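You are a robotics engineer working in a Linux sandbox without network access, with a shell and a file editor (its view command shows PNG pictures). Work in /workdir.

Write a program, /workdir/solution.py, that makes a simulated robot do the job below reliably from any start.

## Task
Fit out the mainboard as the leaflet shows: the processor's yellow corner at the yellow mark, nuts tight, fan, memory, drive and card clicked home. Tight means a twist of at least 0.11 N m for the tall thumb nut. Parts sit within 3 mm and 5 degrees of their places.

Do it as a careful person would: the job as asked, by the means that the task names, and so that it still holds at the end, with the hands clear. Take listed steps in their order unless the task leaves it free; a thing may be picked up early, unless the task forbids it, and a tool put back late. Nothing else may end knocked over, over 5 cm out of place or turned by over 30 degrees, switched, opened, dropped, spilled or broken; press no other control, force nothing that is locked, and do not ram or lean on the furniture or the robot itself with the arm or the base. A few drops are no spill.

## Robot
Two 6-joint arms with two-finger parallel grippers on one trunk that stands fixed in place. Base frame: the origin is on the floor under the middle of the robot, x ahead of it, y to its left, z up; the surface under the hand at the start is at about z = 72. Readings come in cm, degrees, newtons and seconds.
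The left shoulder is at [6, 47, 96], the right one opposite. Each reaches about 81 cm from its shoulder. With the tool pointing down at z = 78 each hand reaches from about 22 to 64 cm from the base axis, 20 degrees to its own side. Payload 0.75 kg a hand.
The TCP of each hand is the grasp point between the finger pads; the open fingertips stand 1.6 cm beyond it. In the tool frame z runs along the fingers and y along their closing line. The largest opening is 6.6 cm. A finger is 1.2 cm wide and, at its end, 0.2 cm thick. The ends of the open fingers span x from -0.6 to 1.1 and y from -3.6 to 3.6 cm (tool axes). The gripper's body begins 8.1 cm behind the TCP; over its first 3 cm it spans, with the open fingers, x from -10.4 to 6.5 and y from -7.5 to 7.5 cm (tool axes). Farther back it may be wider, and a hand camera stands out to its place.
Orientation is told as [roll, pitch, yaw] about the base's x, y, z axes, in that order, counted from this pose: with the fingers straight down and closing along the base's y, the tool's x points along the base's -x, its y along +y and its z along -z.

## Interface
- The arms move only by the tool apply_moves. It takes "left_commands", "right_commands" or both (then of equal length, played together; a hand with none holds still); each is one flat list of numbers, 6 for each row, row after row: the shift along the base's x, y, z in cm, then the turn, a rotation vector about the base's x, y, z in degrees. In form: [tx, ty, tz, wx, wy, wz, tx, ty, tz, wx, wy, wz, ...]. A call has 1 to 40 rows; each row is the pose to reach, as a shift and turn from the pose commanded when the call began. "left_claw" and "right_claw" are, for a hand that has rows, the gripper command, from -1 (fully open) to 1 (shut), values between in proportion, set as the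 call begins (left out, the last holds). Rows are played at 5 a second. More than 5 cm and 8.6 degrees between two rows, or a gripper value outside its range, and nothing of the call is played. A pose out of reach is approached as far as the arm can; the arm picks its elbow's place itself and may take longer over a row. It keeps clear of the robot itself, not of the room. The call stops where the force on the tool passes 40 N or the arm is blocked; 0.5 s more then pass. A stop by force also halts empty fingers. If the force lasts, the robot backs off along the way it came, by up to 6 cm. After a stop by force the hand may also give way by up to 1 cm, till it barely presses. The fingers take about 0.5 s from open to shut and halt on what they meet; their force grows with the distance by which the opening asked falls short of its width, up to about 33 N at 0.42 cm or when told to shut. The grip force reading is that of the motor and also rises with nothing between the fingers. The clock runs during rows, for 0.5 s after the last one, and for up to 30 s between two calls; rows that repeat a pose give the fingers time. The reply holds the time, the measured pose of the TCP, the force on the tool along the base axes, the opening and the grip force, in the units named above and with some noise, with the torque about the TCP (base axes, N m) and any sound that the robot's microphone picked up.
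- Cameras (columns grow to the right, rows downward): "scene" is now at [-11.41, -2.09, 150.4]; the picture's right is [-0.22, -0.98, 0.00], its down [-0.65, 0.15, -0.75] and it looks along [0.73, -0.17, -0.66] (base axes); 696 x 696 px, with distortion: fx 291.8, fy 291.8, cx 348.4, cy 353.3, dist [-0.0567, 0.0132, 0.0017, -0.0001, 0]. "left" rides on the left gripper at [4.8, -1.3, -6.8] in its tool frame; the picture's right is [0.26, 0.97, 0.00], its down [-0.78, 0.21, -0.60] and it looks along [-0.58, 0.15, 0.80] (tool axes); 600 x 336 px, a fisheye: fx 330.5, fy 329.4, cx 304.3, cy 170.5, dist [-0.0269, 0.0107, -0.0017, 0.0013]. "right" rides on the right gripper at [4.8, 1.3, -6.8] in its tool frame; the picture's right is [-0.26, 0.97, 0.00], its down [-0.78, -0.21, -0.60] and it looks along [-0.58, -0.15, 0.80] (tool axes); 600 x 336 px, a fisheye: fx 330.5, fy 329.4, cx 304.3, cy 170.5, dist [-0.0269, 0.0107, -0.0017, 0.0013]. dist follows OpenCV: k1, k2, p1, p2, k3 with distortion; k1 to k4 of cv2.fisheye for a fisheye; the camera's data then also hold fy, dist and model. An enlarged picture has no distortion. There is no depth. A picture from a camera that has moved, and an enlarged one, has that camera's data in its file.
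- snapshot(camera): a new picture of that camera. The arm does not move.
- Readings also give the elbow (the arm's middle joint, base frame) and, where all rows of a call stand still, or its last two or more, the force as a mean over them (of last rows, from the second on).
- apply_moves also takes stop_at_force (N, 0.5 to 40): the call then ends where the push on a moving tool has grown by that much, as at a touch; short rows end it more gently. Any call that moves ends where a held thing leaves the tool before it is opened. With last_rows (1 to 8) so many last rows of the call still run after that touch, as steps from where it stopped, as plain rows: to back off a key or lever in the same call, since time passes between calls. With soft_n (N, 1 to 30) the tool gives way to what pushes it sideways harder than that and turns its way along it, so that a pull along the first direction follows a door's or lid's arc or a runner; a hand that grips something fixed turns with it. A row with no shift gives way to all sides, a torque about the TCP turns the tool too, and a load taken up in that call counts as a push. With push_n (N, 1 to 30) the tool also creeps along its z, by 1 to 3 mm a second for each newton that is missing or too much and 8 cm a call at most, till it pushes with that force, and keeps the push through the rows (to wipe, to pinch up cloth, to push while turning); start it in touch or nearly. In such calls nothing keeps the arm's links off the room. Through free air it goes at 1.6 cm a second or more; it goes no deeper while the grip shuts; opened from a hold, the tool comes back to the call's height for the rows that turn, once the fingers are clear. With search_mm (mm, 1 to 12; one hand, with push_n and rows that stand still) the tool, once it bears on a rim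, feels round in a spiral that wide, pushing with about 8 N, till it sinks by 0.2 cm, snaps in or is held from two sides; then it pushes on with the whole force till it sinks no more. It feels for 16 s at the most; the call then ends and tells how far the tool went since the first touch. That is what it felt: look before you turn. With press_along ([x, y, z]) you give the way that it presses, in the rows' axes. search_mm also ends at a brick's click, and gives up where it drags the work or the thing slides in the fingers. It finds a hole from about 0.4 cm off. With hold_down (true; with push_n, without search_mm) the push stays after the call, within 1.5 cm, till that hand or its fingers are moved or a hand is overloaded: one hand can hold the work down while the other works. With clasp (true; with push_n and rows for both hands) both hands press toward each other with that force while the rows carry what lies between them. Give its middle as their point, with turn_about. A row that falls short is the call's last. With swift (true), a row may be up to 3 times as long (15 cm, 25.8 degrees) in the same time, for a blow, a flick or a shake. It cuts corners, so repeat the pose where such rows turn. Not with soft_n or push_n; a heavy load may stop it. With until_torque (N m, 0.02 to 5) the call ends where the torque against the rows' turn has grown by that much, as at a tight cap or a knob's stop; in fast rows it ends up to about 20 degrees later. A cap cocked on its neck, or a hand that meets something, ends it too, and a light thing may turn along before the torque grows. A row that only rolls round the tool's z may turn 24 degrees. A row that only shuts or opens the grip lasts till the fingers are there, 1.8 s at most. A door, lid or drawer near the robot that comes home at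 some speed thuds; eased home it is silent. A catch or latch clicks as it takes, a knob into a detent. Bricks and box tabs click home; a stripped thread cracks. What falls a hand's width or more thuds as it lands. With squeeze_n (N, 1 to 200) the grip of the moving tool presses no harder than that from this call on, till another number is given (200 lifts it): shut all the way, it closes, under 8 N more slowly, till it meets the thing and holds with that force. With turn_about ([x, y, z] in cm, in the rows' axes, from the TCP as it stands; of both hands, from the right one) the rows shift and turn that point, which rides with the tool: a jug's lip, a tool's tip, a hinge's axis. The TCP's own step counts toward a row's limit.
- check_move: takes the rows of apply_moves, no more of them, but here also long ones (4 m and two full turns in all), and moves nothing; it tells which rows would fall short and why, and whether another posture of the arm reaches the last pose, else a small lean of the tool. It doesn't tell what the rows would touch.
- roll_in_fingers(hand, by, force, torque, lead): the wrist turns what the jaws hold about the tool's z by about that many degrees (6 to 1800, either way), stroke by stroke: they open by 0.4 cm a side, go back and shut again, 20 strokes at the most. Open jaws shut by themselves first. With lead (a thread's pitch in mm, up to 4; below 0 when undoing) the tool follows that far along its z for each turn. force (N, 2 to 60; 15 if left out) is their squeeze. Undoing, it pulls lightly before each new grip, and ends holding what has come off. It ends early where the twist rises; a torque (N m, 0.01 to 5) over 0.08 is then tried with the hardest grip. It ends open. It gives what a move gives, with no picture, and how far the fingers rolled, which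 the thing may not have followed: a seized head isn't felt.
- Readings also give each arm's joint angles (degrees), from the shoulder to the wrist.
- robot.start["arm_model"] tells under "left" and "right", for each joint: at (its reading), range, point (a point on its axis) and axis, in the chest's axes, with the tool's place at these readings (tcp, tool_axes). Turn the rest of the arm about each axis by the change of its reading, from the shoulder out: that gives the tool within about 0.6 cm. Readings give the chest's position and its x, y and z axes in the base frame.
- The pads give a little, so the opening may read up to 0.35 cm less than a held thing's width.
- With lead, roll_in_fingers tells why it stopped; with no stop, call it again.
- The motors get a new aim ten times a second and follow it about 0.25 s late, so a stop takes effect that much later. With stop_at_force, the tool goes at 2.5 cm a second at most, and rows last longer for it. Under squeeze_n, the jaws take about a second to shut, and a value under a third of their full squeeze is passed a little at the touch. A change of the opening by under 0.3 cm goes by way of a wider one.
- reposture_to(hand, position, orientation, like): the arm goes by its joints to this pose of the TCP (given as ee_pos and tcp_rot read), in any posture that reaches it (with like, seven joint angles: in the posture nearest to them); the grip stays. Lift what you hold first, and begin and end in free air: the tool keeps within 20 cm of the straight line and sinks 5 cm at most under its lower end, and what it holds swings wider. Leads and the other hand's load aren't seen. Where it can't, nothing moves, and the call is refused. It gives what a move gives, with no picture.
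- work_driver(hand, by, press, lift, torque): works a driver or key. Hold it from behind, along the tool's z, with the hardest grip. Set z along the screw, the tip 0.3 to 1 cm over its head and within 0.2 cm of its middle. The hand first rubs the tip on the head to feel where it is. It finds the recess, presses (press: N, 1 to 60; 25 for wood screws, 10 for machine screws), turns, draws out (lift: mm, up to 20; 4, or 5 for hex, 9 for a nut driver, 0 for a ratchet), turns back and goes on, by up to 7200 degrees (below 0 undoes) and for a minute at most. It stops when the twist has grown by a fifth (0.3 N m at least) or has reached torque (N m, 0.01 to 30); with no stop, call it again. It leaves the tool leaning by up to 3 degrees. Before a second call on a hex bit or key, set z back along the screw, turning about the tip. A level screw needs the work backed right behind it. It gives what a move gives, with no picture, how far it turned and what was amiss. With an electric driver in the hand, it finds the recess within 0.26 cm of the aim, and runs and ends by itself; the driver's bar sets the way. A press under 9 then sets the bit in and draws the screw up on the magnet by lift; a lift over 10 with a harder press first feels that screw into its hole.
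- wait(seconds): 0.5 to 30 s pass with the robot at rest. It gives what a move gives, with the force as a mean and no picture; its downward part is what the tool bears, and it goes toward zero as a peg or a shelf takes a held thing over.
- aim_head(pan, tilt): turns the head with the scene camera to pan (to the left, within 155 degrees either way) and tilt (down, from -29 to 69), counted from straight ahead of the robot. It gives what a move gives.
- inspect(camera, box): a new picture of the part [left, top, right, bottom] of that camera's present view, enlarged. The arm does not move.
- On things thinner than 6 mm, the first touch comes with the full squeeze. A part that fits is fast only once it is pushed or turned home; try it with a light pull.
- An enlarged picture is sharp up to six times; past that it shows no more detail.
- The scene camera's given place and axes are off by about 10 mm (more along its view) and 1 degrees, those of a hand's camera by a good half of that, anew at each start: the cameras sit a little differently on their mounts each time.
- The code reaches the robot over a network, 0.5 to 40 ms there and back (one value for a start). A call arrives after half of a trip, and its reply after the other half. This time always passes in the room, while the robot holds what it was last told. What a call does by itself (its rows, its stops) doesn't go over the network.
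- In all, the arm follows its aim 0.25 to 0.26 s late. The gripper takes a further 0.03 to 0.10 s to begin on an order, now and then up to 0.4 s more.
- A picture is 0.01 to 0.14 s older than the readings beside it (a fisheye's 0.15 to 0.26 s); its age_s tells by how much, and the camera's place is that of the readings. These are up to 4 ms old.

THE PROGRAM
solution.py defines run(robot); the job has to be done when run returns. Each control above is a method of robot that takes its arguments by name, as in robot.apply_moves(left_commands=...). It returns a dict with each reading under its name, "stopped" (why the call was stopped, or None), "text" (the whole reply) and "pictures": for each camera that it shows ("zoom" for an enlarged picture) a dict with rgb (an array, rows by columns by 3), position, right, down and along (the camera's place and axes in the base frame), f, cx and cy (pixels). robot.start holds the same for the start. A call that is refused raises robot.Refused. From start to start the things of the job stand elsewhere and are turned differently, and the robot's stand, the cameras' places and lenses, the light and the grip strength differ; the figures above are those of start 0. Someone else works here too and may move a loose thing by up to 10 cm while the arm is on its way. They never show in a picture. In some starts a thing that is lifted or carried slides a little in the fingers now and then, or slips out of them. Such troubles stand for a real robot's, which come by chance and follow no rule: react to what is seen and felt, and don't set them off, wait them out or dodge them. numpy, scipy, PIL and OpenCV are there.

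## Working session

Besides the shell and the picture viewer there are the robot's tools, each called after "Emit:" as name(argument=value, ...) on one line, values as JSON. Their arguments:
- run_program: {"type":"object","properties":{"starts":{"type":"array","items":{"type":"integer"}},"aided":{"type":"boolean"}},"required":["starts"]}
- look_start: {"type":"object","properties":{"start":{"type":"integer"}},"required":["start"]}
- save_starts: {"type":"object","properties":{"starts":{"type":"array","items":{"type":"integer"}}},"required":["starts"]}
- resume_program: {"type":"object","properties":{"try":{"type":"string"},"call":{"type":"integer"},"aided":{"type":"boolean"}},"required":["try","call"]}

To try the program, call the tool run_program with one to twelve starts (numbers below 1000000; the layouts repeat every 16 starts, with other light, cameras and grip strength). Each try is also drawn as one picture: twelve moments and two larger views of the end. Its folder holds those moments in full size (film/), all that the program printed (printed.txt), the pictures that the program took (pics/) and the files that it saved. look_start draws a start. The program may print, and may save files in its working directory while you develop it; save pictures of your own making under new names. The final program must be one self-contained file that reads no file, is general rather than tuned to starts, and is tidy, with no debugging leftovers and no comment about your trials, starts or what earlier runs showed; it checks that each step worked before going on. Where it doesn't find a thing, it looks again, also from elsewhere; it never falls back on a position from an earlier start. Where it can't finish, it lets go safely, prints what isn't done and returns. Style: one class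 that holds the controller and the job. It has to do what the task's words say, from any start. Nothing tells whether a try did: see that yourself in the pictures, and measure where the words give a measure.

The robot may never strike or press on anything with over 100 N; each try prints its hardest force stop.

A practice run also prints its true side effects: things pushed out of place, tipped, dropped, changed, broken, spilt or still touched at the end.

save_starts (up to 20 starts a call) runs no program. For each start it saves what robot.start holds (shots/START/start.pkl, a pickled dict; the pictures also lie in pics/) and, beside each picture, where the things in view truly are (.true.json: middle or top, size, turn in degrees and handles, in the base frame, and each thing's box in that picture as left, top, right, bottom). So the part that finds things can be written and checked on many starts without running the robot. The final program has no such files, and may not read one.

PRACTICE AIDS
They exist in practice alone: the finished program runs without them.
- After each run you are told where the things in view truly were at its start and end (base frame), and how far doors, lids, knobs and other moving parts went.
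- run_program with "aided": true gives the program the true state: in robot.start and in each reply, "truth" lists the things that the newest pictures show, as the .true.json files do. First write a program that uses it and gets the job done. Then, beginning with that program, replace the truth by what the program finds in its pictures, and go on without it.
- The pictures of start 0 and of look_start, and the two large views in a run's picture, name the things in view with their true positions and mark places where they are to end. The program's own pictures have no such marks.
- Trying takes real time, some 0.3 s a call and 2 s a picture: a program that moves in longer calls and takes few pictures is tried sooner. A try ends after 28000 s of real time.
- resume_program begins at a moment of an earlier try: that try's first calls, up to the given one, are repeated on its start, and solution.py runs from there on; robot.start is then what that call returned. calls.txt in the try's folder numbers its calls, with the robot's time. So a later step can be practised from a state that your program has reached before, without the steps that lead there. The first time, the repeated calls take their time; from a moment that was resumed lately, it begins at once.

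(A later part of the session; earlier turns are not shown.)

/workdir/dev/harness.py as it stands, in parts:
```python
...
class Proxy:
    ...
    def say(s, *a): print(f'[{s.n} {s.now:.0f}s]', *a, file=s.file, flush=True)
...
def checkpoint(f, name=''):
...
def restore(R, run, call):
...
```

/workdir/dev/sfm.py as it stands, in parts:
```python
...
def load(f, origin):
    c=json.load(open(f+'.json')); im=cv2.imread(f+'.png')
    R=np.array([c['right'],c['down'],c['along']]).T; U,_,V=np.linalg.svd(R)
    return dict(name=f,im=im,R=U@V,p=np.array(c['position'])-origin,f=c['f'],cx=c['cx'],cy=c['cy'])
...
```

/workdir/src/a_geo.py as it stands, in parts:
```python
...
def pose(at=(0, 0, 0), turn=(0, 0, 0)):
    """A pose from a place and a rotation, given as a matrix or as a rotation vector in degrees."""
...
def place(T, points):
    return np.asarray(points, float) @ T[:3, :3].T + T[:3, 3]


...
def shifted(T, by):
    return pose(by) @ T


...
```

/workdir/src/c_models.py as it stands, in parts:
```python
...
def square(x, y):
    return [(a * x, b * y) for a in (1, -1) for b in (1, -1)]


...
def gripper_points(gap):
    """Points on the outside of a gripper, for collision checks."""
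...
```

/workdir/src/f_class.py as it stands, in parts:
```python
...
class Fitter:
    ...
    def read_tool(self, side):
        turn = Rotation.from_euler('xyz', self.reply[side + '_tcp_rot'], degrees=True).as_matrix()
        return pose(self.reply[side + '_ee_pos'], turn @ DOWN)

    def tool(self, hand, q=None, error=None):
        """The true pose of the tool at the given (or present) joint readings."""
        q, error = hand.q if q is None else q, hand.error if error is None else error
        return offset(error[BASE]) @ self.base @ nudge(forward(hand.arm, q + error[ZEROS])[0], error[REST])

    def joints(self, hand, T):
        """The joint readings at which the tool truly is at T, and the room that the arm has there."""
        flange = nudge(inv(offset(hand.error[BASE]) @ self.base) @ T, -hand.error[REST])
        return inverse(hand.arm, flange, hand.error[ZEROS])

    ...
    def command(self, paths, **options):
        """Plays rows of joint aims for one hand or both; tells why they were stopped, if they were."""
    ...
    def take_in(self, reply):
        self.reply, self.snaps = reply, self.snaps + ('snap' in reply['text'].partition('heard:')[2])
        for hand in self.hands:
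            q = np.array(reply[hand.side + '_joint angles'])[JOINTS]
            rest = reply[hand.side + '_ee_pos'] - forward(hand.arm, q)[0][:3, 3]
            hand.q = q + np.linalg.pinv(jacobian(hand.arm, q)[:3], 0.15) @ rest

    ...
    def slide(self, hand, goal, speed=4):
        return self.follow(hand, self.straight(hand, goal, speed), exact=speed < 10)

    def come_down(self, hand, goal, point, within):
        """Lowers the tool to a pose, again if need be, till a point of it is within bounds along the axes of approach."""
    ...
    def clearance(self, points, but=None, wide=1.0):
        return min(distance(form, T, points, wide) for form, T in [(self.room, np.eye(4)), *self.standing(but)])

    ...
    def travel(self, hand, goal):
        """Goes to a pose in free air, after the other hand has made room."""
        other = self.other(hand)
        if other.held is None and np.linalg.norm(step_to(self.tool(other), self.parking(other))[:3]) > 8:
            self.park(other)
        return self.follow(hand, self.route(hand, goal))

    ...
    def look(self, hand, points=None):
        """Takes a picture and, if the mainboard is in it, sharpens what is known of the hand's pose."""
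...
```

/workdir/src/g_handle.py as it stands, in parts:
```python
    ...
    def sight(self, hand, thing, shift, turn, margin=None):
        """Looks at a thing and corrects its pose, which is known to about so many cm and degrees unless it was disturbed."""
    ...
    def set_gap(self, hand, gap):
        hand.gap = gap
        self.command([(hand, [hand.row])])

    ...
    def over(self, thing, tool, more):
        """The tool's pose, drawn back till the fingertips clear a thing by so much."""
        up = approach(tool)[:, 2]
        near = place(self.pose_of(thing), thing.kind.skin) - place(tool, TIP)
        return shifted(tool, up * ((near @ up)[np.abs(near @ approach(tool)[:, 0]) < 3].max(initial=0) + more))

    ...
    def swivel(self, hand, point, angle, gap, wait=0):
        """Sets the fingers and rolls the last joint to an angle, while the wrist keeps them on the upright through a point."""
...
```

```bash
cd /workdir; cat runs/018_start3/log.txt | grep -v "    follow" | tail -40 | cut -c1-600; echo; cat runs/024_start3/log.txt | grep -v "    follow" | tail -30 | cut -c1-700; grep -n -B3 -A10 roll_in runs/024_start3/solution.py
```

```text
[90 180s] learn 0.76 1073 [ 0.16 -0.05  0.09 -0.17 -0.21  0.13]
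[90 180s] sight nut True 0.63 332 [-0.02 -0.03 -0.03 -0.16 -0.05 -2.05]
[90 180s] [-0.42  5.25  4.83]
[90 180s] joints (array([54.39, 50.25, 57.29, -1.74, 70.03, -5.16]), np.float64(19.74961058041545))
[96 191s] checkpoint at nut
[97 225s] roll_in_fingers ['fingers rolled: 153.0', 'strokes: 5', 'stopped: the arm has no room for the strokes']
[97 225s] time_s: 225.1 | left_ee_pos: [38.94, 1.72, 81.24] | left_tcp_rot: [-2.5, 3.0, 128.6] | left_force: [ {'stopped': 'the arm has no room for the strokes', 'left_ee_pos': [38.94, 1.72, 81.24], 'left_tcp_rot': [-2.5, 3.0, 128.6], 'left_force': [5.8, -4.7, 1.0], 'left_wrist_torque': [0.14, 0.23, 0.08], 'left_finger_gap': 1.51, 'left_grip_force': 14.3, 'left_joint angles': [54.9, 49.4, 0.0, 59.8, -2.9, 67.9, -175.4], 'left_elbow': [21.38, 25.15, 111.04]}
[97 225s] tip [-0.43  0.45  2.5 ]
[98 225s] learn 0.68 1351 [-0.14  0.21 -0.01  0.03 -0.1   1.03]
[98 225s] sight nut True 0.49 327 [-0.    0.02  0.06  0.18 -0.42  1.08]
[98 225s] [-0.42  5.28  4.89]
[99 225s] [('tall thumb nut', [39.4, 2.5, 78.8], 141.0), ('tall thumb nut', [25.2, 19.0, 73.9], 167.0), ('tall thumb nut', [31.6, 25.9, 75.1], 144.0), ('tall thumb nut', [33.0, 37.1, 73.9], -74.0), ('test mainboard', [40.0, -2.7, 75.6], -89.0)]
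[100 258s] roll_in_fingers ['fingers rolled: 3.0', 'strokes: 3', 'stopped: the arm has no room for the strokes']
[100 258s] time_s: 258.3 | left_ee_pos: [38.75, 1.86, 80.68] | left_tcp_rot: [-3.5, 3.1, 127.9] | left_force: [ {'stopped': 'the arm has no room for the strokes', 'left_ee_pos': [38.75, 1.86, 80.68], 'left_tcp_rot': [-3.5, 3.1, 127.9], 'left_force': [-1.6, 4.8, -0.4], 'left_wrist_torque': [-0.38, -0.07, -0.06], 'left_finger_gap': 1.51, 'left_grip_force': 14.2, 'left_joint angles': [55.4, 49.2, 0.0, 61.2, -4.0, 66.6, -175.2], 'left_elbow': [20.99, 25.37, 111.21]}
[100 258s] tip [-0.25  0.29  2.01]
[101 258s] learn 0.71 1743 [-0.01 -0.01  0.    0.03 -0.2   0.1 ]
[101 258s] sight nut True 0.46 330 [ 0.01  0.01 -0.01 -0.17  0.13  0.55]
[101 258s] [-0.41  5.28  4.88]
[102 258s] [('tall thumb nut', [39.4, 2.5, 78.8], 141.0), ('tall thumb nut', [25.2, 19.0, 73.9], 167.0), ('tall thumb nut', [31.6, 25.9, 75.1], 144.0), ('tall thumb nut', [33.0, 37.1, 73.9], -74.0), ('test mainboard', [40.0, -2.7, 75.6], -89.0)]
[103 294s] roll_in_fingers ['fingers rolled: 3.0', 'strokes: 3', 'stopped: the arm has no room for the strokes']
[103 294s] time_s: 293.5 | left_ee_pos: [38.33, 1.88, 80.3] | left_tcp_rot: [-1.1, 3.6, 152.4] | left_force: [1 {'stopped': 'the arm has no room for the strokes', 'left_ee_pos': [38.33, 1.88, 80.3], 'left_tcp_rot': [-1.1, 3.6, 152.4], 'left_force': [1.3, -0.2, 1.1], 'left_wrist_torque': [-0.08, -0.16, 0.06], 'left_finger_gap': 1.48, 'left_grip_force': 15.2, 'left_joint angles': [55.3, 49.2, 0.0, 62.1, -2.9, 66.0, -151.1], 'left_elbow': [20.99, 25.37, 111.21]}
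[103 294s] tip [-0.64  0.43  1.65]
[104 294s] learn 0.66 2014 [-0.07  0.12 -0.   -0.02 -0.13  0.39]
[104 294s] sight nut True 0.48 331 [-0.01 -0.01 -0.04  0.24  0.03  2.82]
[104 294s] [-0.42  5.28  4.84]
[105 294s] [('tall thumb nut', [39.4, 2.5, 78.8], 140.0), ('tall thumb nut', [25.2, 19.0, 73.9], 167.0), ('tall thumb nut', [31.6, 25.9, 75.1], 144.0), ('tall thumb nut', [33.0, 37.1, 73.9], -74.0), ('test mainboard', [40.0, -2.8, 75.6], -89.0)]
[106 318s] roll_in_fingers ['fingers rolled: 14.0', 'strokes: 3', 'stopped: the arm has no room for the strokes']
[106 318s] time_s: 318.0 | left_ee_pos: [38.39, 2.27, 79.89] | left_tcp_rot: [-3.5, 2.5, 127.8] | left_force: [ {'stopped': 'the arm has no room for the strokes', 'left_ee_pos': [38.39, 2.27, 79.89], 'left_tcp_rot': [-3.5, 2.5, 127.8], 'left_force': [3.6, -1.3, 0.6], 'left_wrist_torque': [-0.05, 0.19, 0.03], 'left_finger_gap': 1.3, 'left_grip_force': 13.9, 'left_joint angles': [55.4, 49.2, 0.0, 62.9, -4.0, 65.6, -175.1], 'left_elbow': [20.99, 25.37, 111.21]}
[106 318s] tip [-0.65  0.68  1.27]
[107 318s] learn 0.66 2007 [-0.07  0.05 -0.    0.05 -0.2   0.52]
[107 318s] sight nut True 0.46 334 [ 0.03 -0.01  0.07 -0.1  -0.12  2.49]
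[107 318s] [-0.39  5.27  4.92]
[108 318s] [('tall thumb nut', [39.4, 2.5, 78.8], 130.0), ('tall thumb nut', [25.2, 19.0, 73.9], 167.0), ('tall thumb nut', [31.6, 25.9, 75.1], 144.0), ('tall thumb nut', [33.0, 37.1, 73.9], -74.0), ('test mainboard', [40.0, -2.8, 75.6], -89.0)]

[159 371s] learn 0.73 1897 [ 0.1  -0.02  0.08 -0.65 -0.44 -0.21]
[159 371s] sight nut True 0.69 270 [ 0.02 -0.07 -0.13  0.69  0.35  0.01]
[159 371s] [-0.38  5.23  4.37]
[168 380s] open [-0.023, -0.019, -0.044, 0.026, -0.029, 0.003, 0.023, -0.028] -0.011375 [ 0.28  0.35  0.34  0.38  0.3   0.24  0.3  -0.01] 2.59 0.0 [ 0.24 -0.09  3.05]
[178 388s] shut [-0.079, -0.152, -0.143, -0.157, -0.164, -0.029, -0.035, -0.115] -0.10924999999999999 [0.5  0.69 1.08 0.84 0.97 0.31 0.41 0.52] 1.48 23.3 [-0.08 -0.18  3.  ]
[179 388s] [([39.5, 2.5, 78.4], 107.0), ([40.0, -2.8, 75.6], -89.0)]
[182 395s] 2.6 0.02 None -39.87395331516058 0.004
[185 400s] 2.6 0.04 None -39.5931351068819 -0.05
[188 407s] 0 0.04 None -39.61420442931447 -0.12
[191 414s] 0 0.07 None -39.57606980601095 -0.12
[194 421s] 0 0.1 None -39.4659570298593 -0.117
[197 427s] 0 0.13 None -39.59219478947969 -0.12
[200 434s] 0 0.16 None -39.46283993063662 -0.09
[201 434s] [([39.5, 2.5, 78.4], 103.0), ([40.0, -2.8, 75.6], -89.0)]
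[205 473s] roll_in_fingers ['fingers rolled: 26.0', 'strokes: 2', 'stopped: the grip shut on nothing']
[206 473s] [([39.5, 2.5, 78.4], 102.0), ([40.0, -2.7, 75.6], -89.0)]
20-            h.gap=2.6; f.swivel(h,p,a,22,1); f.set_gap(h,gap); st=f.swivel(h,p,a-40,5,1,until_torque=tq); f.say(gap,tq,st,h.q[5]-a,tz())
21-        f.say(tr())
22-        h.gap=2.6; f.swivel(h,p,a,22,1); f.come_down(h,shifted(G,p+2.9*Z-place(G,(.05,0,1.5))),TIP,(.2,.2,.2))
23:        f.take_in(R.roll_in_fingers(hand='left',by=60,force=30,torque=0.15,lead=0.7)); f.say(tr())
24-    except Exception: traceback.print_exc()
```

```bash
cd /workdir; cat runs/032_start3/log.txt | grep -v "    follow" | cut -c1-400; for r in 022 023 025 026; do echo == $r;  cat runs/${r}_start3/log.txt | grep -v "    follow" | tail -32 | cut -c1-300; done
```

```text
[126 251s] stance left 5 0.35397344616446663
[128 254s] learn 0.62 2467 [-0.03  0.05 -0.32  0.25  0.45  0.44]
[135 268s] stroke 168 336 0.015 [0.03] [-0.51] [-0.1  -0.01  0.1 ] 1.52 
[137 275s] stroke 168 672 0.015 [-0.03] [-0.51] [-0.11  0.04  0.16] 1.5 
[139 282s] stroke 168 1008 0.015 [-0.05] [-0.91] [-0.06 -0.01  0.33] 1.5 
[144 294s] stroke 168 1344 0.02 [-0.03] [-0.63] [-0.01 -0.02  0.15] 1.51 
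[147 302s] stroke 168 1680 0.031 [-0.02] [-0.13] [-0.   -0.06 -0.2 ] 1.5 
[153 312s] stroke 168 2016 0.034 [-0.02 -0.04 -0.02 -0.05] [-0.63 -0.23 -0.23 -0.23] [-0.06 -0.02 -0.18] 1.47 ([45.8, 2.4, 78.4], 39.0)
[159 322s] stroke 168 2352 0.041 [-0.02 -0.02  0.01 -0.03] [-0.53 -0.03 -0.03 -0.03] [ 0.03 -0.06  0.2 ] 1.47 ([45.8, 2.4, 78.4], 69.0)
[167 333s] stroke 35 2422 -0.008 [-0.07 -0.05 -0.03  0.02] [-0.63 -0.33 -0.23 -0.13] [-0.01  0.01  0.2 ] 1.49 ([45.8, 2.4, 78.4], 17.0)
[173 339s] stroke 35 2492 0.008 [-0.06 -0.07 -0.06 -0.07] [-0.63 -0.43 -0.43 -0.33] [-0.03  0.07  0.09] 1.52 ([45.8, 2.4, 78.4], 11.0)
[175 345s] apply_moves ['stopped in row 14 (left hand): the held thing left the tool; the commanded pose is now the measured one']
[176 346s] took over [ 0.   -0.04 -0.24  0.    0.43  0.3 ]
[180 349s] stroke 168 2828 -0.016 [ 0.02 -0.    0.01 -0.01] [-0.24 -0.24 -0.24 -0.24] [-0.76 -0.24  0.47] 0.01 ([46.6, 1.9, 78.4], 9.0)
[187 360s] stroke 168 3164 0.043 [-0.02 -0.01 -0.05 -0.01] [-0.53 -0.03 -0.03 -0.03] [-0.25  0.01 -0.01] 0.0 ([45.1, 4.3, 78.4], 15.0)
[197 375s] stroke 35 3234 0.045 [-0.02  0.03  0.03 -0.01] [-0.79  0.11  0.11  0.11] [-0.54 -0.18  0.3 ] 0.0 ([45.1, 4.3, 78.4], 15.0)
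[208 390s] stroke 35 3304 0.086 [ 0.04 -0.03 -0.03  0.01] [-0.59  0.11  0.11  0.11] [-1.06 -0.34  0.11] 0.0 ([45.1, 4.4, 78.4], 15.0)
[218 403s] stroke 35 3374 0.066 [ 0.03  0.04 -0.    0.03] [-0.66 -0.26 -0.26 -0.26] [-1.05 -0.41  0.1 ] 0.03 ([45.1, 4.4, 78.4], 16.0)
[229 418s] stroke 35 3444 0.096 [0.03 0.01 0.01 0.01] [-0.82 -0.12 -0.12 -0.12] [-1.09 -0.43 -0.15] 0.01 ([44.8, 4.6, 78.4], 16.0)
[235 424s] stroke 35 3514 0.136 [ 0.    0.03  0.04 -0.  ] [-0.72 -0.22 -0.22 -0.22] [-0.37  0.24 -0.26] 0.03 ([44.8, 4.6, 78.4], 17.0)
[241 430s] stroke 12 3538 -0.02 [ 0.02 -0.   -0.02  0.02] [-0.52 -0.12 -0.12 -0.12] [-0.33 -0.27 -0.1 ] 0.02 ([44.8, 4.6, 78.4], 17.0)
[255 450s] stroke 12 3562 -0.043 [ 0.01  0.   -0.02  0.02] [-0.25 -0.05 -0.05 -0.05] [-0.21  0.01 -0.07] 0.0 ([44.8, 4.6, 78.4], 17.0)
[261 456s] stroke 12 3586 0.051 [-0.02 -0.02 -0.01 -0.02] [-0.35 -0.05 -0.05 -0.05] [-0.13 -0.13  0.03] 0.01 ([44.8, 4.6, 78.4], 18.0)
[267 461s] stroke 12 3610 0.022 [ 0.05  0.   -0.03 -0.04] [-0.35 -0.05 -0.05 -0.05] [-0.1  -0.06  0.16] 0.0 ([44.8, 4.6, 78.4], 18.0)
[275 475s] stroke 168 3946 0.248 [ 0.   -0.08 -0.04 -0.06] [-0.3 -0.3 -0.3 -0.3] [-0.28  0.22 -0.24] 0.0 ([44.8, 4.6, 78.4], 18.0)
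[281 482s] stroke 35 4016 0.019 [-0.03  0.03  0.02 -0.01] [-0.7 -0.  -0.  -0. ] [-0.05 -0.25  0.21] 0.01 ([44.8, 4.6, 78.4], 28.0)
[288 490s] stroke 35 4086 0.028 [ 0.03 -0.03 -0.01 -0.01] [-0.5 -0.1 -0.1 -0.1] [-0.15 -0.03  0.25] 0.01 ([44.8, 4.6, 78.4], 28.0)
[288 490s] time_s: 489.8
left_ee_pos: [45.11, 1.02, 81.16]
left_tcp_rot: [12.6, -0.8, -90.9]
left_force: [0.0, 0.6, 0.7]
left_mean force: [-1.3, 2.64, -0.74]
left_wrist_torque: [0.01, 0.01, 0.01]
left_finger_gap: 0.01
left_grip_force: 18.0
left_joint angles: [52.7, 56.2, 0.0, 47.4, -10.1, 68.2, -35.1]
left_elbow: [23.19, 24.64, 107.55]
right_ee_pos: [24.2, -47.83, 99.73]
right_tcp_rot: [-0.1, 3.4, 0.7]
right_force: [-0.3, -0.9, 0.2]
right_mean force: [-0.08, 0.37, -0.07]
right_wrist_torque: [-0.02, -0.01, 0.0]
right_finger_gap: 4.95
right_grip_force: 0.1
right_joint angles: [-2.4, -30.6, 0.0, 130.6, -0.3, 83.4, -3.1]
right_elbow: [-4.06, -46.56, 124.82]
chest position: [-0.01, 0.0, 96.01]
chest axes: [[1.0, 0.0, 0.0], [0.0, 1.0, 0.0], [0.0, 0.0, 1.0]]
head pan, tilt: [3.5, 51.8]
== 022
[134 301s] [([39.4, 2.5, 78.4], -162.0), ([40.0, -2.8, 75.6], -89.0)]
[134 301s] checkpoint 
[135 305s] back [ 55.08  35.06  89.62  -5.29  31.46 150.21] [-0.1   0.24  3.18]
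[137 313s] turn [  55.94   35.76   89.37   -3.     32.46 -149.77] [-1.1   0.08  2.5 ] [0.41, 0.24, -0.06] 0.01 18.1
[138 313s] [([39.5, 2.5, 78.4], 127.0), ([40.0, -2.8, 75.6], -89.0)]
[138 313s] checkpoint 
[139 318s] back [ 55.36  35.75  88.95  -9.22  30.92 149.76] [0.59 0.14 3.03]
[140 321s] apply_moves ['stopped in row 15 (left hand): the held thing left the tool; the commanded pose is now the measured one']
[141 322s] took over [-0.02 -0.01 -0.02  0.3   0.07 -0.37]
[141 322s] turn [ 55.25  35.23  88.63  -4.42  29.11 -27.19] [ 0.29 -0.45  3.69] [-0.05, -0.13, -0.05] 0.04 0.2
[142 322s] [([39.5, 2.5, 78.4], 124.0), ([40.0, -2.8, 75.6], -89.0)]
[142 322s] checkpoint 
[143 324s] back [55.12 35.05 88.61 -6.29 30.84 30.04] [0.19 0.08 3.65]
[145 334s] 0.12
[145 334s] turn [ 55.05  35.78  88.95  -4.21  29.53 -29.41] [0.16 0.06 2.91] [-0.08, 0.22, 0.16] 1.54 23.3
[146 334s] [([39.5, 2.5, 78.4], 117.0), ([40.0, -2.8, 75.6], -89.0)]
[146 334s] checkpoint 
[147 336s] back [55.32 35.82 88.84 -5.12 29.79 29.77] [-0.2  -0.17  2.9 ]
[148 346s] 0.2
[148 346s] turn [ 55.1   35.7   88.93  -4.61  29.75 -29.08] [0.17 0.11 2.97] [-0.15, 0.15, 0.1] 1.51 23.2
[149 346s] [([39.5, 2.5, 78.4], 113.0), ([40.0, -2.8, 75.6], -89.0)]
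[149 346s] checkpoint 
[150 348s] back [55.27 35.73 88.91 -6.06 29.88 30.42] [-0.02 -0.    2.95]
[151 358s] 0.3
[151 358s] turn [ 55.06  35.65  88.94  -4.21  29.75 -29.52] [0.14 0.09 3.01] [-0.36, -0.11, 0.06] 1.53 23.0
[152 358s] [([39.5, 2.5, 78.4], 111.0), ([40.0, -2.8, 75.6], -89.0)]
[152 358s] checkpoint 
[153 360s] back [55.25 35.64 88.93 -5.05 29.7  29.91] [-0.15 -0.16  3.03]
[154 366s] 0.5
[154 366s] turn [ 55.1   35.6   88.87  -4.04  29.54 -30.42] [ 0.16 -0.07  3.13] [-0.15, -0.17, -0.07] 1.48 23.0
[155 366s] [([39.5, 2.5, 78.4], 109.0), ([40.0, -2.8, 75.6], -89.0)]
[155 366s] checkpoint 
== 023
[164 373s] open [0.034, 0.023, 0.073, 0.037, -0.065, 0.071, -0.113] 2.51 0.2 [0.03 0.14 3.08] [([39.5, 2.5, 78.4], 109.0), ([40.0, -2.8, 75.6], -89.0)]
[174 381s] shut [-0.136, 0.056, -0.082, -0.049, -0.23, -0.137, -0.044] 1.49 23.0 [0.11 0.07 3.08] [([39.5, 2.5, 78.4], 108.0), ([40.0, -2.8, 75.6], -89.0)]
[184 388s] 1.1 [-0.17, -0.024, -0.014, -0.017, -0.021, -0.042, -0.137] 1.48 14.0 [0.1  0.14 3.1 ] [([39.5, 2.5, 78.4], 108.0), ([40.0, -2.8, 75.6], -89.0)]
[195 397s] deep [-0.03, 0.02, -0.129, -0.201, -0.136, -0.233, -0.396] 1.57 22.7 [0.15 0.15 1.97] [([39.5, 2.5, 78.4], 107.0), ([40.0, -2.8, 75.6], -89.0)]
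[198 402s] row 1 steps farther than a row can; nothing moved
== 025
[157 370s] fan left 10 True
[159 377s] sight fan False 0.93 667 [ 1.02 -0.42  0.02  0.46  0.53 -1.94]
[161 380s] sight fan False 0.89 1044 [ 0.08 -0.05 -0.07  0.15 -0.24  0.14]
[162 382s] at grasp [-0.03  0.07 -0.08  0.07  0.21  0.04]
[163 383s] gap 4.91 23.0
[165 386s] sight fan False 0.78 1150 [ 0.01  0.04  0.04 -0.1  -0.15 -0.18]
[165 386s] tip in part [-0.09 -0.02  0.44]
[167 389s] learn 0.64 3636 [-0.11  0.02 -0.05  0.3   0.34 -0.47]
[167 389s] sight fan True 0.83 1140 [ 0.01  0.    0.   -0.02 -0.22 -0.06]
[169 392s] learn 0.68 3753 [ 0.02  0.1  -0.04  0.27 -0.06  0.03]
[169 392s] sight fan True 0.86 1150 [-0.    0.01 -0.01  0.14  0.2   0.03]
[170 394s] settled [-0.09 -0.01  0.17 -0.16  0.02  0.11]
[170 394s] checkpoint lined
[171 396s] down 1 [ 0.05  0.03 -0.18  0.23 -0.12 -0.  ] [4.9, -4.9, 10.2]
[172 398s] apply_moves ['heard: snap']
[172 398s] down 10 [ 0.12 -0.07  0.09 -0.29 -0.26  0.04] [-7.2, 6.9, 11.9]
[173 400s] down 20 [ 0.13 -0.07  0.07  0.03  0.    0.06] [15.7, -20.3, 10.4]
[174 403s] down 30 [ 0.15 -0.05  0.12 -0.19 -0.27  0.03] [-2.4, 3.2, 24.4]
== 026
[198 441s] checkpoint lined
[199 443s] apply_moves ['heard: snap']
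[199 443s] down 1 [-0.04  0.05  0.04  0.22 -0.01 -0.07] [2.7, 1.8, 10.1]
[201 444s] learn 0.82 1926 [ 0.04 -0.02  0.02 -0.11 -0.26  0.06]
[201 444s] sight drive True 0.66 363 [ 0.01  0.   -0.    0.08 -0.07  0.14]
[201 444s] seen [-0.01  0.02  0.04  0.09 -0.2  -0.2 ]
[205 449s] learn 0.83 2671 [-0.05  0.06  0.03  0.1  -0.09  0.11]
[205 449s] sight drive True 0.78 451 [ 0.01 -0.01 -0.08  1.13  0.41  0.91]
[205 449s] put [-0.01  0.03  0.12 -1.04 -0.61 -1.12]
[205 449s] checkpoint put
[205 449s] card right 0 True
[207 452s] sight card False 0.85 691 [-0.15 -0.51 -0.29  0.76 -1.45 -1.27]
[209 454s] sight card False 0.76 977 [ 0.07  0.24  0.22 -2.11  0.09  0.44]
[210 457s] at grasp [-0.02  0.03  0.01 -0.02 -0.01  0.05]
[211 458s] gap 1.51 22.6
[213 460s] sight card False 0.74 1082 [ 0.08 -0.08  0.05  0.16 -0.39 -0.2 ]
[213 460s] tip in part [-0.68  0.06  4.34]
[215 465s] learn 0.75 1991 [-0.2  -0.14  0.03 -0.35  0.35 -0.26]
[215 465s] sight card True 0.73 1086 [ 0.06  0.35 -0.09  3.4  -0.84 -0.63]
[217 467s] learn 0.61 1776 [ 0.04  0.1  -0.02  0.19 -0.08 -0.19]
[217 467s] sight card True 0.73 1083 [-0.1  -0.06 -0.07 -0.45  0.82  0.18]
[218 469s] settled [-0.05  0.06  0.13  0.21  0.01 -0.07]
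[218 469s] checkpoint lined
[219 471s] apply_moves ['heard: snap']
[219 471s] down 1 [ 0.01  0.06  0.12  0.11  0.11 -0.07] [2.8, 4.1, 10.8]
[221 472s] learn 0.75 2232 [-0.02 -0.    0.01  0.05  0.45  0.  ]
[221 472s] sight card True 0.7 1025 [-0.03 -0.32 -0.1  -2.55 -0.29  1.14]
[221 472s] seen [ 0.07  0.36  0.28  2.71  0.79 -1.13]
[225 478s] learn 0.69 2979 [ 0.09  0.02 -0.01 -0.4  -0.48  0.33]
[225 478s] sight card True 0.71 1068 [ 0.12  0.15  0.29  3.82 -0.42 -0.99]
[225 478s] put [-0.05  0.22 -0.01 -1.1   1.22 -0.1 ]
[225 478s] checkpoint put
```

```bash
cd /workdir; cat > solution.py <<'E'
exec(open('/workdir/dev/harness.py').read())
def run(robot):
    R=Proxy(robot); R.watch=True; f=self=restore(R,'031',126); thing=f.move.thing
    def tq(): return round(np.dot(self.reply[hand.side + '_wrist_torque'], self.read_tool(hand.side)[:3, 2]), 3)
    def tqs(n=3):
        t=[tq()]
        for i in range(n): self.take_in(R.wait(seconds=.5)); t.append(tq())
        return np.array(t)
    try:
        hand, stance = self.stance(thing)
        hand.gap, grip, turned = NUT_GAP, thing.pose[:3, 3] + NUT_GRIP * Z, 0
        self.travel(hand, shifted(stance, 2.5 * Z))
        self.look(hand, grip + [(x, y, -3) for x, y in square(5, 5)])
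        self.come_down(hand, stance, TIP, .2)
        for n,span in enumerate([168]*10):
            self.swivel(hand, grip, -span * hand.arm.sense, NUT_GAP); back=tq()
            aim = grip - min(turned / 2400, 1) * SCREW_TRAVEL * Z
            if np.linalg.norm(place(self.tool(hand), TIP) - aim) > 0.3:
                self.come_down(hand, shifted(self.tool(hand), aim - place(self.tool(hand), TIP)), TIP, (.25, .25, .25))
            self.swivel(hand, grip, span * hand.arm.sense, 1.35); t=tqs(2)
            turned += 2 * span
            self.say('stroke', span, turned, back, t, place(self.tool(hand), TIP) - aim, self.reply[hand.side + '_finger_gap'], self.reply[hand.side + '_grip_force'], self.nut_truth(thing))
        self.set_gap(hand, NUT_GAP)
        self.slide(hand, self.over(thing, self.tool(hand), 1))
        thing.pose = shifted(thing.pose, -SCREW_TRAVEL * Z)
        self.sight(hand, thing, .2, 1, 2); thing.pose = shifted(self.move.to, -SCREW_TRAVEL * Z)
        checkpoint(self, 'seated')
        axis = thing.pose[:3, 3] + 1.9 * Z
        poses = [pose(axis, a * Z) @ pose(turn=DOWN) @ pose((-.1, 0, -1.5)) for a in range(0, 360, 10)]
        cl = [self.clearance(place(T, gripper_points(2.3)), thing) for T in poses]
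        self.say('clear', np.array(cl), [round(float(self.joints(hand, T)[0][5])) for T in poses], [round(float(self.joints(hand, T)[1])) for T in poses])
        k = max(range(36), key=lambda k: min(cl[k-2], cl[k], cl[(k+2) % 36]) - 9 * (abs(self.joints(hand, poses[k])[0][5]) > 120))
        mid = poses[k]; self.say('k', k)
        hand.gap = 2.3
        self.travel(hand, shifted(mid, 3 * Z)); self.look(hand, grip + [(x, y, -3) for x, y in square(5, 5)])
        self.come_down(hand, mid, TIP, .2)
        q6 = hand.q[5]; s = hand.arm.sense
        def roll(a, gap):
            hand.gap = gap; row = hand.row.copy(); n = int(abs(a - row[5]) / 8) + 1
            rows = np.tile(row, (n, 1)); rows[:, 5] = np.linspace(row[5], a, n + 1)[1:]
            self.command([(hand, rows)])
        for rep, way in enumerate((1, 1, 1, -1, -1)):
            roll(hand.row[5], 2.3); roll(q6 - 20 * s * way, 2.3); roll(hand.row[5], 0)
            self.say('grip', place(self.tool(hand), (.1, 0, 1.5)) - thing.pose[:3, 3], self.reply[hand.side + '_finger_gap'], self.reply[hand.side + '_grip_force'], tqs(2), self.nut_truth(thing))
            for a in range(-15, 21, 5):
                roll(q6 + a * s * way, 0); t = tqs(2)
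                self.say('step', a, t, round(t.mean(), 3), round(hand.row[5] - hand.q[5], 2), self.reply[hand.side + '_force'], self.reply[hand.side + '_finger_gap'], self.nut_truth(thing))
        roll(hand.row[5], 2.3)
    except Exception: R.say(traceback.format_exc()); print(traceback.format_exc())
    pickle.dump(R.log,open('log.pkl','wb'))
E
```

```text
(no output)
```

Emit:
resume_program(try="031_start3", call=126, aided=true)

```text
start 3: the program ran to its end; ended at 527 s after 269 calls; force stops 0; side effects: none; picture: runs/033_start3/film.png
truly, at the start (base frame, cm): processor middle [37.0, 16.0, 74.4], turned -90.0 degrees; finned heatsink middle [45.8, 36.6, 74.5], turned -30.0 degrees; tall thumb nut middle [32.5, 12.5, 75.1], turned 167.0 degrees; tall thumb nut middle [25.2, 19.0, 73.9], turned 167.0 degrees; tall thumb nut middle [31.6, 25.9, 75.1], turned 144.0 degrees; tall thumb nut middle [33.0, 37.1, 73.9], turned -74.0 degrees; white heatsink fan middle [45.5, 16.0, 73.9], turned -90.0 degrees; red memory stick middle [29.9, -26.5, 75.0], turned 180.0 degrees; red memory stick middle [34.9, -26.5, 75.0], turned 180.0 degrees; plug-in drive middle [32.5, -38.0, 75.0], turned -90.0 degrees; graphics card middle [43.8, -27.0, 76.7], turned -90.0 degrees; test mainboard middle [40.3, -3.0, 75.6], turned -90.0 degrees; blue kit board middle [38.5, -3.0, 73.2], turned -90.0 degrees; mainboard leaflet middle [64.3, 7.6, 85.7], turned -89.0 degrees
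truly, at the end (base frame, cm): finned heatsink middle [42.6, -1.1, 77.5], turned 92.0 degrees; tall thumb nut middle [45.4, 2.8, 78.4], turned 67.0 degrees; tall thumb nut middle [25.2, 19.0, 73.9], turned 167.0 degrees; tall thumb nut middle [31.6, 25.9, 75.1], turned 144.0 degrees; tall thumb nut middle [33.0, 37.1, 73.9], turned -74.0 degrees; white heatsink fan middle [45.5, 16.0, 73.9], turned -90.0 degrees; red memory stick middle [29.9, -26.5, 75.0], turned 180.0 degrees; red memory stick middle [34.9, -26.5, 75.0], turned 180.0 degrees; plug-in drive middle [32.5, -38.0, 75.0], turned -90.0 degrees; graphics card middle [43.8, -27.0, 76.7], turned -90.0 degrees; test mainboard middle [40.0, -2.7, 75.6], turned -88.0 degrees; blue kit board middle [38.5, -3.0, 73.2], turned -90.0 degrees; mainboard leaflet middle [64.3, 7.6, 85.7], turned -89.0 degrees; laptop battery middle [28.0, -64.0, 72.8], turned -89.0 degrees; solid state drive middle [37.0, -60.0, 72.7], turned -92.0 degrees; blue parts tray middle [32.5, -71.0, 72.9], turned -90.0 degrees
```

```bash
cd /workdir; cat runs/033_start3/log.txt | grep -v "    follow" | cut -c1-420
```

```text
[126 251s] stance left 5 0.35397344616446663
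[128 254s] learn 0.6 2490 [ 0.    0.02 -0.04  0.27  0.39  0.1 ]
[139 272s] stroke 168 336 0.034 [-0.03 -0.04 -0.04] [-0.18  0.07  0.  ] 1.56 6.2 ([45.9, 2.3, 78.8], -74.0)
[144 281s] stroke 168 672 0.004 [-0.06 -0.04 -0.05] [-0.07 -0.01  0.29] 1.54 5.9 ([45.9, 2.3, 78.7], -45.0)
[149 290s] stroke 168 1008 -0.024 [-0.03 -0.07 -0.02] [-0.06 -0.03  0.21] 1.54 5.9 ([45.9, 2.3, 78.6], -14.0)
[159 308s] stroke 168 1344 0.01 [ 0.   -0.05 -0.06] [-0.14  0.04 -0.37] 1.52 5.6 ([45.9, 2.3, 78.6], 15.0)
[164 317s] stroke 168 1680 0.039 [-0.02 -0.06 -0.07] [-0.02 -0.02 -0.14] 1.55 6.1 ([45.9, 2.3, 78.5], 43.0)
[169 326s] stroke 168 2016 0.022 [ 0.   -0.01 -0.03] [-0.07 -0.    0.04] 1.54 5.3 ([45.9, 2.3, 78.5], 74.0)
[174 334s] stroke 168 2352 0.003 [-0.04 -0.08 -0.08] [-0.03 -0.05  0.12] 1.54 5.2 ([45.9, 2.3, 78.4], 105.0)
[179 344s] stroke 168 2688 0.053 [-0.03 -0.07 -0.02] [ 0.05 -0.09  0.26] 1.55 6.6 ([45.9, 2.3, 78.4], 32.0)
[187 358s] stroke 168 3024 0.032 [-0.03 -0.03 -0.02] [-0.25  0.08  0.13] 1.52 5.0 ([46.1, 2.1, 78.4], 23.0)
[190 366s] apply_moves ['stopped in row 9 (left hand): the held thing left the tool; the commanded pose is now the measured one']
[191 367s] took over [-0.13  0.05 -0.09 -0.08  0.18  0.5 ]
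[194 369s] stroke 168 3360 0.042 [-0.04 -0.02 -0.06] [ 0.87 -0.01  0.71] 1.38 0.0 ([45.3, 2.9, 78.4], 24.0)
[197 372s] learn 0.31 615 [-0.17  0.03  0.07 -0.02  0.34 -0.07]
[197 372s] learn 0.65 1464 [-0.49  0.41  0.1  -0.51  0.72  1.76]
[197 372s] sight nut True [(0.58, 0.05), (0.48, 0.04)] 368 [-0.02 -0.02 -0.04  0.77 -0.67  1.7 ]
[197 372s] checkpoint seated
[197 372s] clear [-0.12 -0.12 -0.12 -0.    0.26  0.51  0.76  0.66  0.41  0.18 -0.01 -0.12 -0.12 -0.12 -0.12 -0.12 -0.1  -0.12 -0.12 -0.05  0.17  0.34  0.55  0.77  0.97  0.97  0.74  0.52  0.34  0.14 -0.07 -0.03 -0.12
 -0.12 -0.1  -0.12] [46, 56, 66, 76, 86, 96, 106, 116, 126, 136, 146, 156, 166, -184, -174, -164, -154, -144, -134, -124, -114, -104, -94, -84, -74, -64, -54, -44, -34, -24, -14, -4, 6, 16, 26, 36] [9, 9, 9, 9, 9, 9, 9, 9, 9, 9, 9, 10, 9, -9, 1, 10, 10, 9, 9, 9, 9, 9, 9, 9, 9, 9, 9, 9, 9, 9, 9, 9, 9, 9, 9, 9]
[197 372s] k 24
[199 377s] learn 0.36 2270 [ 0.34  0.17 -0.02  1.24  0.72  0.39]
[199 377s] learn 0.7 3940 [-0.37  0.37  0.03 -0.02  0.26  1.83]
[210 392s] grip [-0.08 -0.05  2.06] 1.5 23.2 [-0.04  0.02 -0.  ] ([45.3, 2.9, 78.4], 25.0)
[214 395s] step -15 [-0.05 -0.02 -0.02] -0.029 -0.2 [-15.8, 17.7, -1.4] 1.46 ([45.3, 2.9, 78.4], 25.0)
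[218 398s] step -10 [-0.06 -0.03 -0.05] -0.046 -0.1 [8.6, -10.3, 0.8] 1.46 ([45.3, 2.9, 78.4], 25.0)
[222 401s] step -5 [-0.07 -0.05 -0.06] -0.064 -0.2 [-4.2, 3.1, -0.3] 1.46 ([45.3, 2.9, 78.4], 24.0)
[226 404s] step 0 [-0.18 -0.11 -0.06] -0.118 -0.5 [-8.4, 7.7, 0.1] 1.47 ([45.3, 2.9, 78.4], 23.0)
[230 406s] step 5 [-0.14 -0.07 -0.04] -0.085 -0.3 [-12.5, 12.8, 0.5] 1.5 ([45.3, 2.9, 78.4], 21.0)
[234 409s] step 10 [-0.13 -0.04 -0.08] -0.081 -0.3 [-18.0, 19.6, 0.9] 1.51 ([45.3, 2.9, 78.4], 21.0)
[238 412s] step 15 [-0.09 -0.1  -0.08] -0.09 -0.4 [11.1, -13.7, 2.2] 1.51 ([45.3, 2.9, 78.4], 21.0)
[242 415s] step 20 [-0.04 -0.03 -0.04] -0.04 -0.1 [-13.0, 14.8, 0.6] 1.49 ([45.3, 2.9, 78.4], 21.0)
[248 420s] grip [-0.07 -0.26  2.37] 1.53 22.9 [0.07 0.03 0.04] ([45.3, 2.8, 78.4], 21.0)
[252 423s] step -15 [-0.09 -0.1  -0.05] -0.078 -0.5 [0.1, -0.5, -0.4] 1.53 ([45.3, 2.8, 78.4], 20.0)
[256 426s] step -10 [-0.06 -0.04 -0.07] -0.055 -0.1 [10.8, -15.6, 1.4] 1.47 ([45.3, 2.8, 78.4], 20.0)
[260 429s] step -5 [-0.08 -0.15 -0.06] -0.097 -0.3 [2.1, -2.5, 0.3] 1.47 ([45.3, 2.8, 78.4], 20.0)
[264 432s] step 0 [-0.11 -0.07 -0.03] -0.068 -0.4 [-16.1, 16.6, -0.4] 1.47 ([45.3, 2.8, 78.4], 19.0)
[268 434s] step 5 [-0.2  -0.12 -0.13] -0.148 -0.3 [-12.1, 13.6, -0.2] 1.47 ([45.3, 2.8, 78.4], 18.0)
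[272 437s] step 10 [-0.13 -0.15 -0.13] -0.139 -0.5 [10.8, -14.7, 4.0] 1.48 ([45.3, 2.8, 78.4], 18.0)
[276 440s] step 15 [-0.13 -0.12 -0.14] -0.131 -0.5 [10.0, -14.1, 4.6] 1.49 ([45.3, 2.8, 78.4], 17.0)
[280 443s] step 20 [-0.11 -0.09 -0.1 ] -0.097 -0.6 [3.0, -6.2, 2.7] 1.48 ([45.3, 2.8, 78.4], 17.0)
[286 449s] grip [-0.01 -0.11  2.4 ] 1.49 23.0 [0.06 0.05 0.06] ([45.3, 2.8, 78.4], 17.0)
[290 451s] step -15 [-0.09 -0.06 -0.08] -0.075 -0.4 [-13.1, 15.4, 0.4] 1.5 ([45.3, 2.8, 78.4], 17.0)
[294 454s] step -10 [-0.07 -0.08 -0.08] -0.074 -0.5 [0.7, -1.3, 0.9] 1.49 ([45.3, 2.8, 78.4], 16.0)
[298 457s] step -5 [-0.05 -0.06 -0.01] -0.04 -0.4 [0.0, -1.3, 1.2] 1.48 ([45.3, 2.8, 78.4], 16.0)
[302 460s] step 0 [-0.12 -0.06 -0.06] -0.08 -0.5 [-10.0, 11.4, 1.0] 1.48 ([45.4, 2.8, 78.4], 16.0)
[306 462s] step 5 [-0.16 -0.09 -0.11] -0.117 -0.5 [-4.3, 3.1, 0.1] 1.48 ([45.4, 2.8, 78.4], 16.0)
[310 465s] step 10 [-0.14 -0.1  -0.13] -0.124 -0.5 [-5.9, 5.0, 1.2] 1.48 ([45.4, 2.8, 78.4], 15.0)
[314 468s] step 15 [-0.14 -0.09 -0.08] -0.101 -0.3 [-9.8, 9.4, 0.2] 1.5 ([45.4, 2.8, 78.4], 14.0)
[318 471s] step 20 [-0.16 -0.14 -0.13] -0.145 -0.7 [9.5, -12.4, 4.2] 1.5 ([45.4, 2.8, 78.4], 14.0)
[324 476s] grip [-0.03 -0.16  2.35] 1.5 22.7 [ 0.01 -0.02 -0.03] ([45.4, 2.8, 78.4], 14.0)
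[328 478s] step -15 [ 0.1   0.03 -0.02] 0.033 0.0 [-2.5, 3.1, 0.0] 1.5 ([45.4, 2.8, 78.4], 14.0)
[332 481s] step -10 [0.1  0.07 0.03] 0.064 0.1 [4.9, -6.8, 2.4] 1.49 ([45.4, 2.8, 78.4], 15.0)
[336 484s] step -5 [0.01 0.03 0.02] 0.017 -0.1 [5.9, -6.6, 1.7] 1.47 ([45.4, 2.8, 78.4], 15.0)
[340 487s] step 0 [0.15 0.07 0.1 ] 0.103 0.4 [-16.8, 18.3, -0.1] 1.47 ([45.4, 2.8, 78.4], 16.0)
[344 489s] step 5 [0.17 0.09 0.04] 0.098 0.1 [8.9, -10.0, 3.3] 1.47 ([45.4, 2.8, 78.4], 17.0)
[348 492s] step 10 [0.12 0.01 0.06] 0.061 0.0 [9.4, -10.5, 3.4] 1.47 ([45.4, 2.8, 78.4], 22.0)
[352 495s] step 15 [0.1  0.02 0.01] 0.045 0.2 [12.2, -14.3, 4.0] 1.47 ([45.4, 2.8, 78.4], 26.0)
[356 498s] step 20 [0.13 0.04 0.06] 0.074 0.5 [-9.0, 10.5, -0.2] 1.47 ([45.4, 2.8, 78.4], 31.0)
[362 504s] grip [ 0.11 -0.08  2.41] 1.47 22.9 [-0.06  0.01  0.02] ([45.4, 2.8, 78.4], 31.0)
[366 507s] step -15 [0.09 0.   0.03] 0.038 0.3 [12.3, -14.0, 3.5] 1.47 ([45.4, 2.8, 78.4], 33.0)
[370 510s] step -10 [0.14 0.06 0.03] 0.076 0.5 [-1.7, 1.9, -0.7] 1.47 ([45.4, 2.8, 78.4], 37.0)
[374 512s] step -5 [0.12 0.07 0.07] 0.086 0.4 [-11.2, 13.2, 0.4] 1.47 ([45.4, 2.8, 78.4], 42.0)
[378 515s] step 0 [0.05 0.03 0.06] 0.047 0.2 [0.4, 1.3, -0.8] 1.47 ([45.4, 2.8, 78.4], 48.0)
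[382 518s] step 5 [0.08 0.04 0.02] 0.044 0.5 [-10.0, 13.7, -0.3] 1.47 ([45.4, 2.8, 78.4], 52.0)
[386 520s] step 10 [0.09 0.06 0.03] 0.058 0.4 [-11.1, 13.0, -0.5] 1.47 ([45.4, 2.8, 78.4], 57.0)
[390 523s] step 15 [0.08 0.04 0.04] 0.052 0.3 [-10.5, 13.5, 0.3] 1.47 ([45.4, 2.8, 78.4], 62.0)
[394 526s] step 20 [0.05 0.02 0.03] 0.035 0.2 [-16.8, 19.1, 0.3] 1.47 ([45.4, 2.8, 78.4], 67.0)
```

```bash
cd /workdir; for r in runs/00[1-9]* runs/01[0-3]*; do echo $r $(cat $r/log.txt $r/printed.txt 2>/dev/null | grep -i -E "gap|grip" | head -3 | cut -c1-160 | tr '\n' '|'); done; python - <<'E'
import pickle,glob
for f in sorted(glob.glob('shots/*/start.pkl'))[:3]:
    s=pickle.load(open(f,'rb')); print(f,[k for k in s]); print(s['text'][:1500]); break
E
```

```text
runs/002_start0 left_finger_gap: 6.57|left_grip_force: 0.0|right_finger_gap: 6.6|
runs/003_start1 left_finger_gap: 6.6|left_grip_force: 0.1|right_finger_gap: 6.61|
runs/003_start10 left_finger_gap: 6.6|left_grip_force: 0.0|right_finger_gap: 6.59|
runs/003_start11 left_finger_gap: 6.59|left_grip_force: 0.0|right_finger_gap: 6.57|
runs/003_start14 left_finger_gap: 6.58|left_grip_force: 0.0|right_finger_gap: 6.62|
runs/003_start15 left_finger_gap: 6.61|left_grip_force: 0.0|right_finger_gap: 6.58|
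runs/003_start2 left_finger_gap: 6.58|left_grip_force: 0.0|right_finger_gap: 6.62|
runs/003_start4 left_finger_gap: 6.63|left_grip_force: 0.1|right_finger_gap: 6.6|
runs/003_start5 left_finger_gap: 6.61|left_grip_force: 0.0|right_finger_gap: 6.62|
runs/003_start6 left_finger_gap: 6.59|left_grip_force: 0.2|right_finger_gap: 6.57|
runs/003_start7 left_finger_gap: 6.58|left_grip_force: 0.1|right_finger_gap: 6.58|
runs/003_start8 left_finger_gap: 6.6|left_grip_force: 0.1|right_finger_gap: 6.61|
runs/003_start9 left_finger_gap: 6.6|left_grip_force: 0.1|right_finger_gap: 6.6|
runs/004_start3
runs/005_start12
runs/005_start13
runs/006_start3
runs/007_start4
runs/008_start12
runs/009_start7 [15 24s] gap 3.62 28.1|[49 76s] gap 5.58 27.7|
runs/010_start7 [16 36s] gap 3.65 27.7|[43 82s] gap 5.55 28.4|
runs/011_start7
runs/012_start12 [22 51s] gap 3.61 25.8|
runs/013_start12
shots/0/start.pkl ['stopped', 'text', 'time_s', 'left_ee_pos', 'left_tcp_rot', 'left_force', 'left_wrist_torque', 'left_finger_gap', 'left_grip_force', 'left_joint angles', 'left_elbow', 'right_ee_pos', 'right_tcp_rot', 'right_force', 'right_wrist_torque', 'right_finger_gap', 'right_grip_force', 'right_joint angles', 'right_elbow', 'chest position', 'chest axes', 'head pan, tilt', 'pictures', 'arm_model']
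time_s: 0.0
left_ee_pos: [28.13, 7.07, 106.63]
left_tcp_rot: [0.7, 0.4, -0.1]
left_force: [-0.8, -0.2, -0.5]
left_wrist_torque: [-0.01, 0.01, 0.02]
left_finger_gap: 6.57
left_grip_force: 0.0
left_joint angles: [61.0, 21.0, 0.0, 60.0, 0.0, 99.8, 60.8]
left_elbow: [13.99, 32.7, 122.03]
right_ee_pos: [37.68, -26.64, 100.5]
right_tcp_rot: [-0.4, 0.5, 0.1]
right_force: [-0.1, 0.6, 0.1]
right_wrist_torque: [0.03, 0.01, -0.01]
right_finger_gap: 6.6
right_grip_force: 0.0
right_joint angles: [32.7, 4.5, 0.0, 95.0, -0.1, 81.1, 32.6]
right_elbow: [13.07, -42.23, 125.66]
chest position: [0.01, 0.0, 96.0]
chest axes: [[1.0, -0.0002, 0.0], [0.0002, 1.0, 0.0], [0.0, 0.0, 1.0]]
head pan, tilt: [-12.7, 41.5]
```

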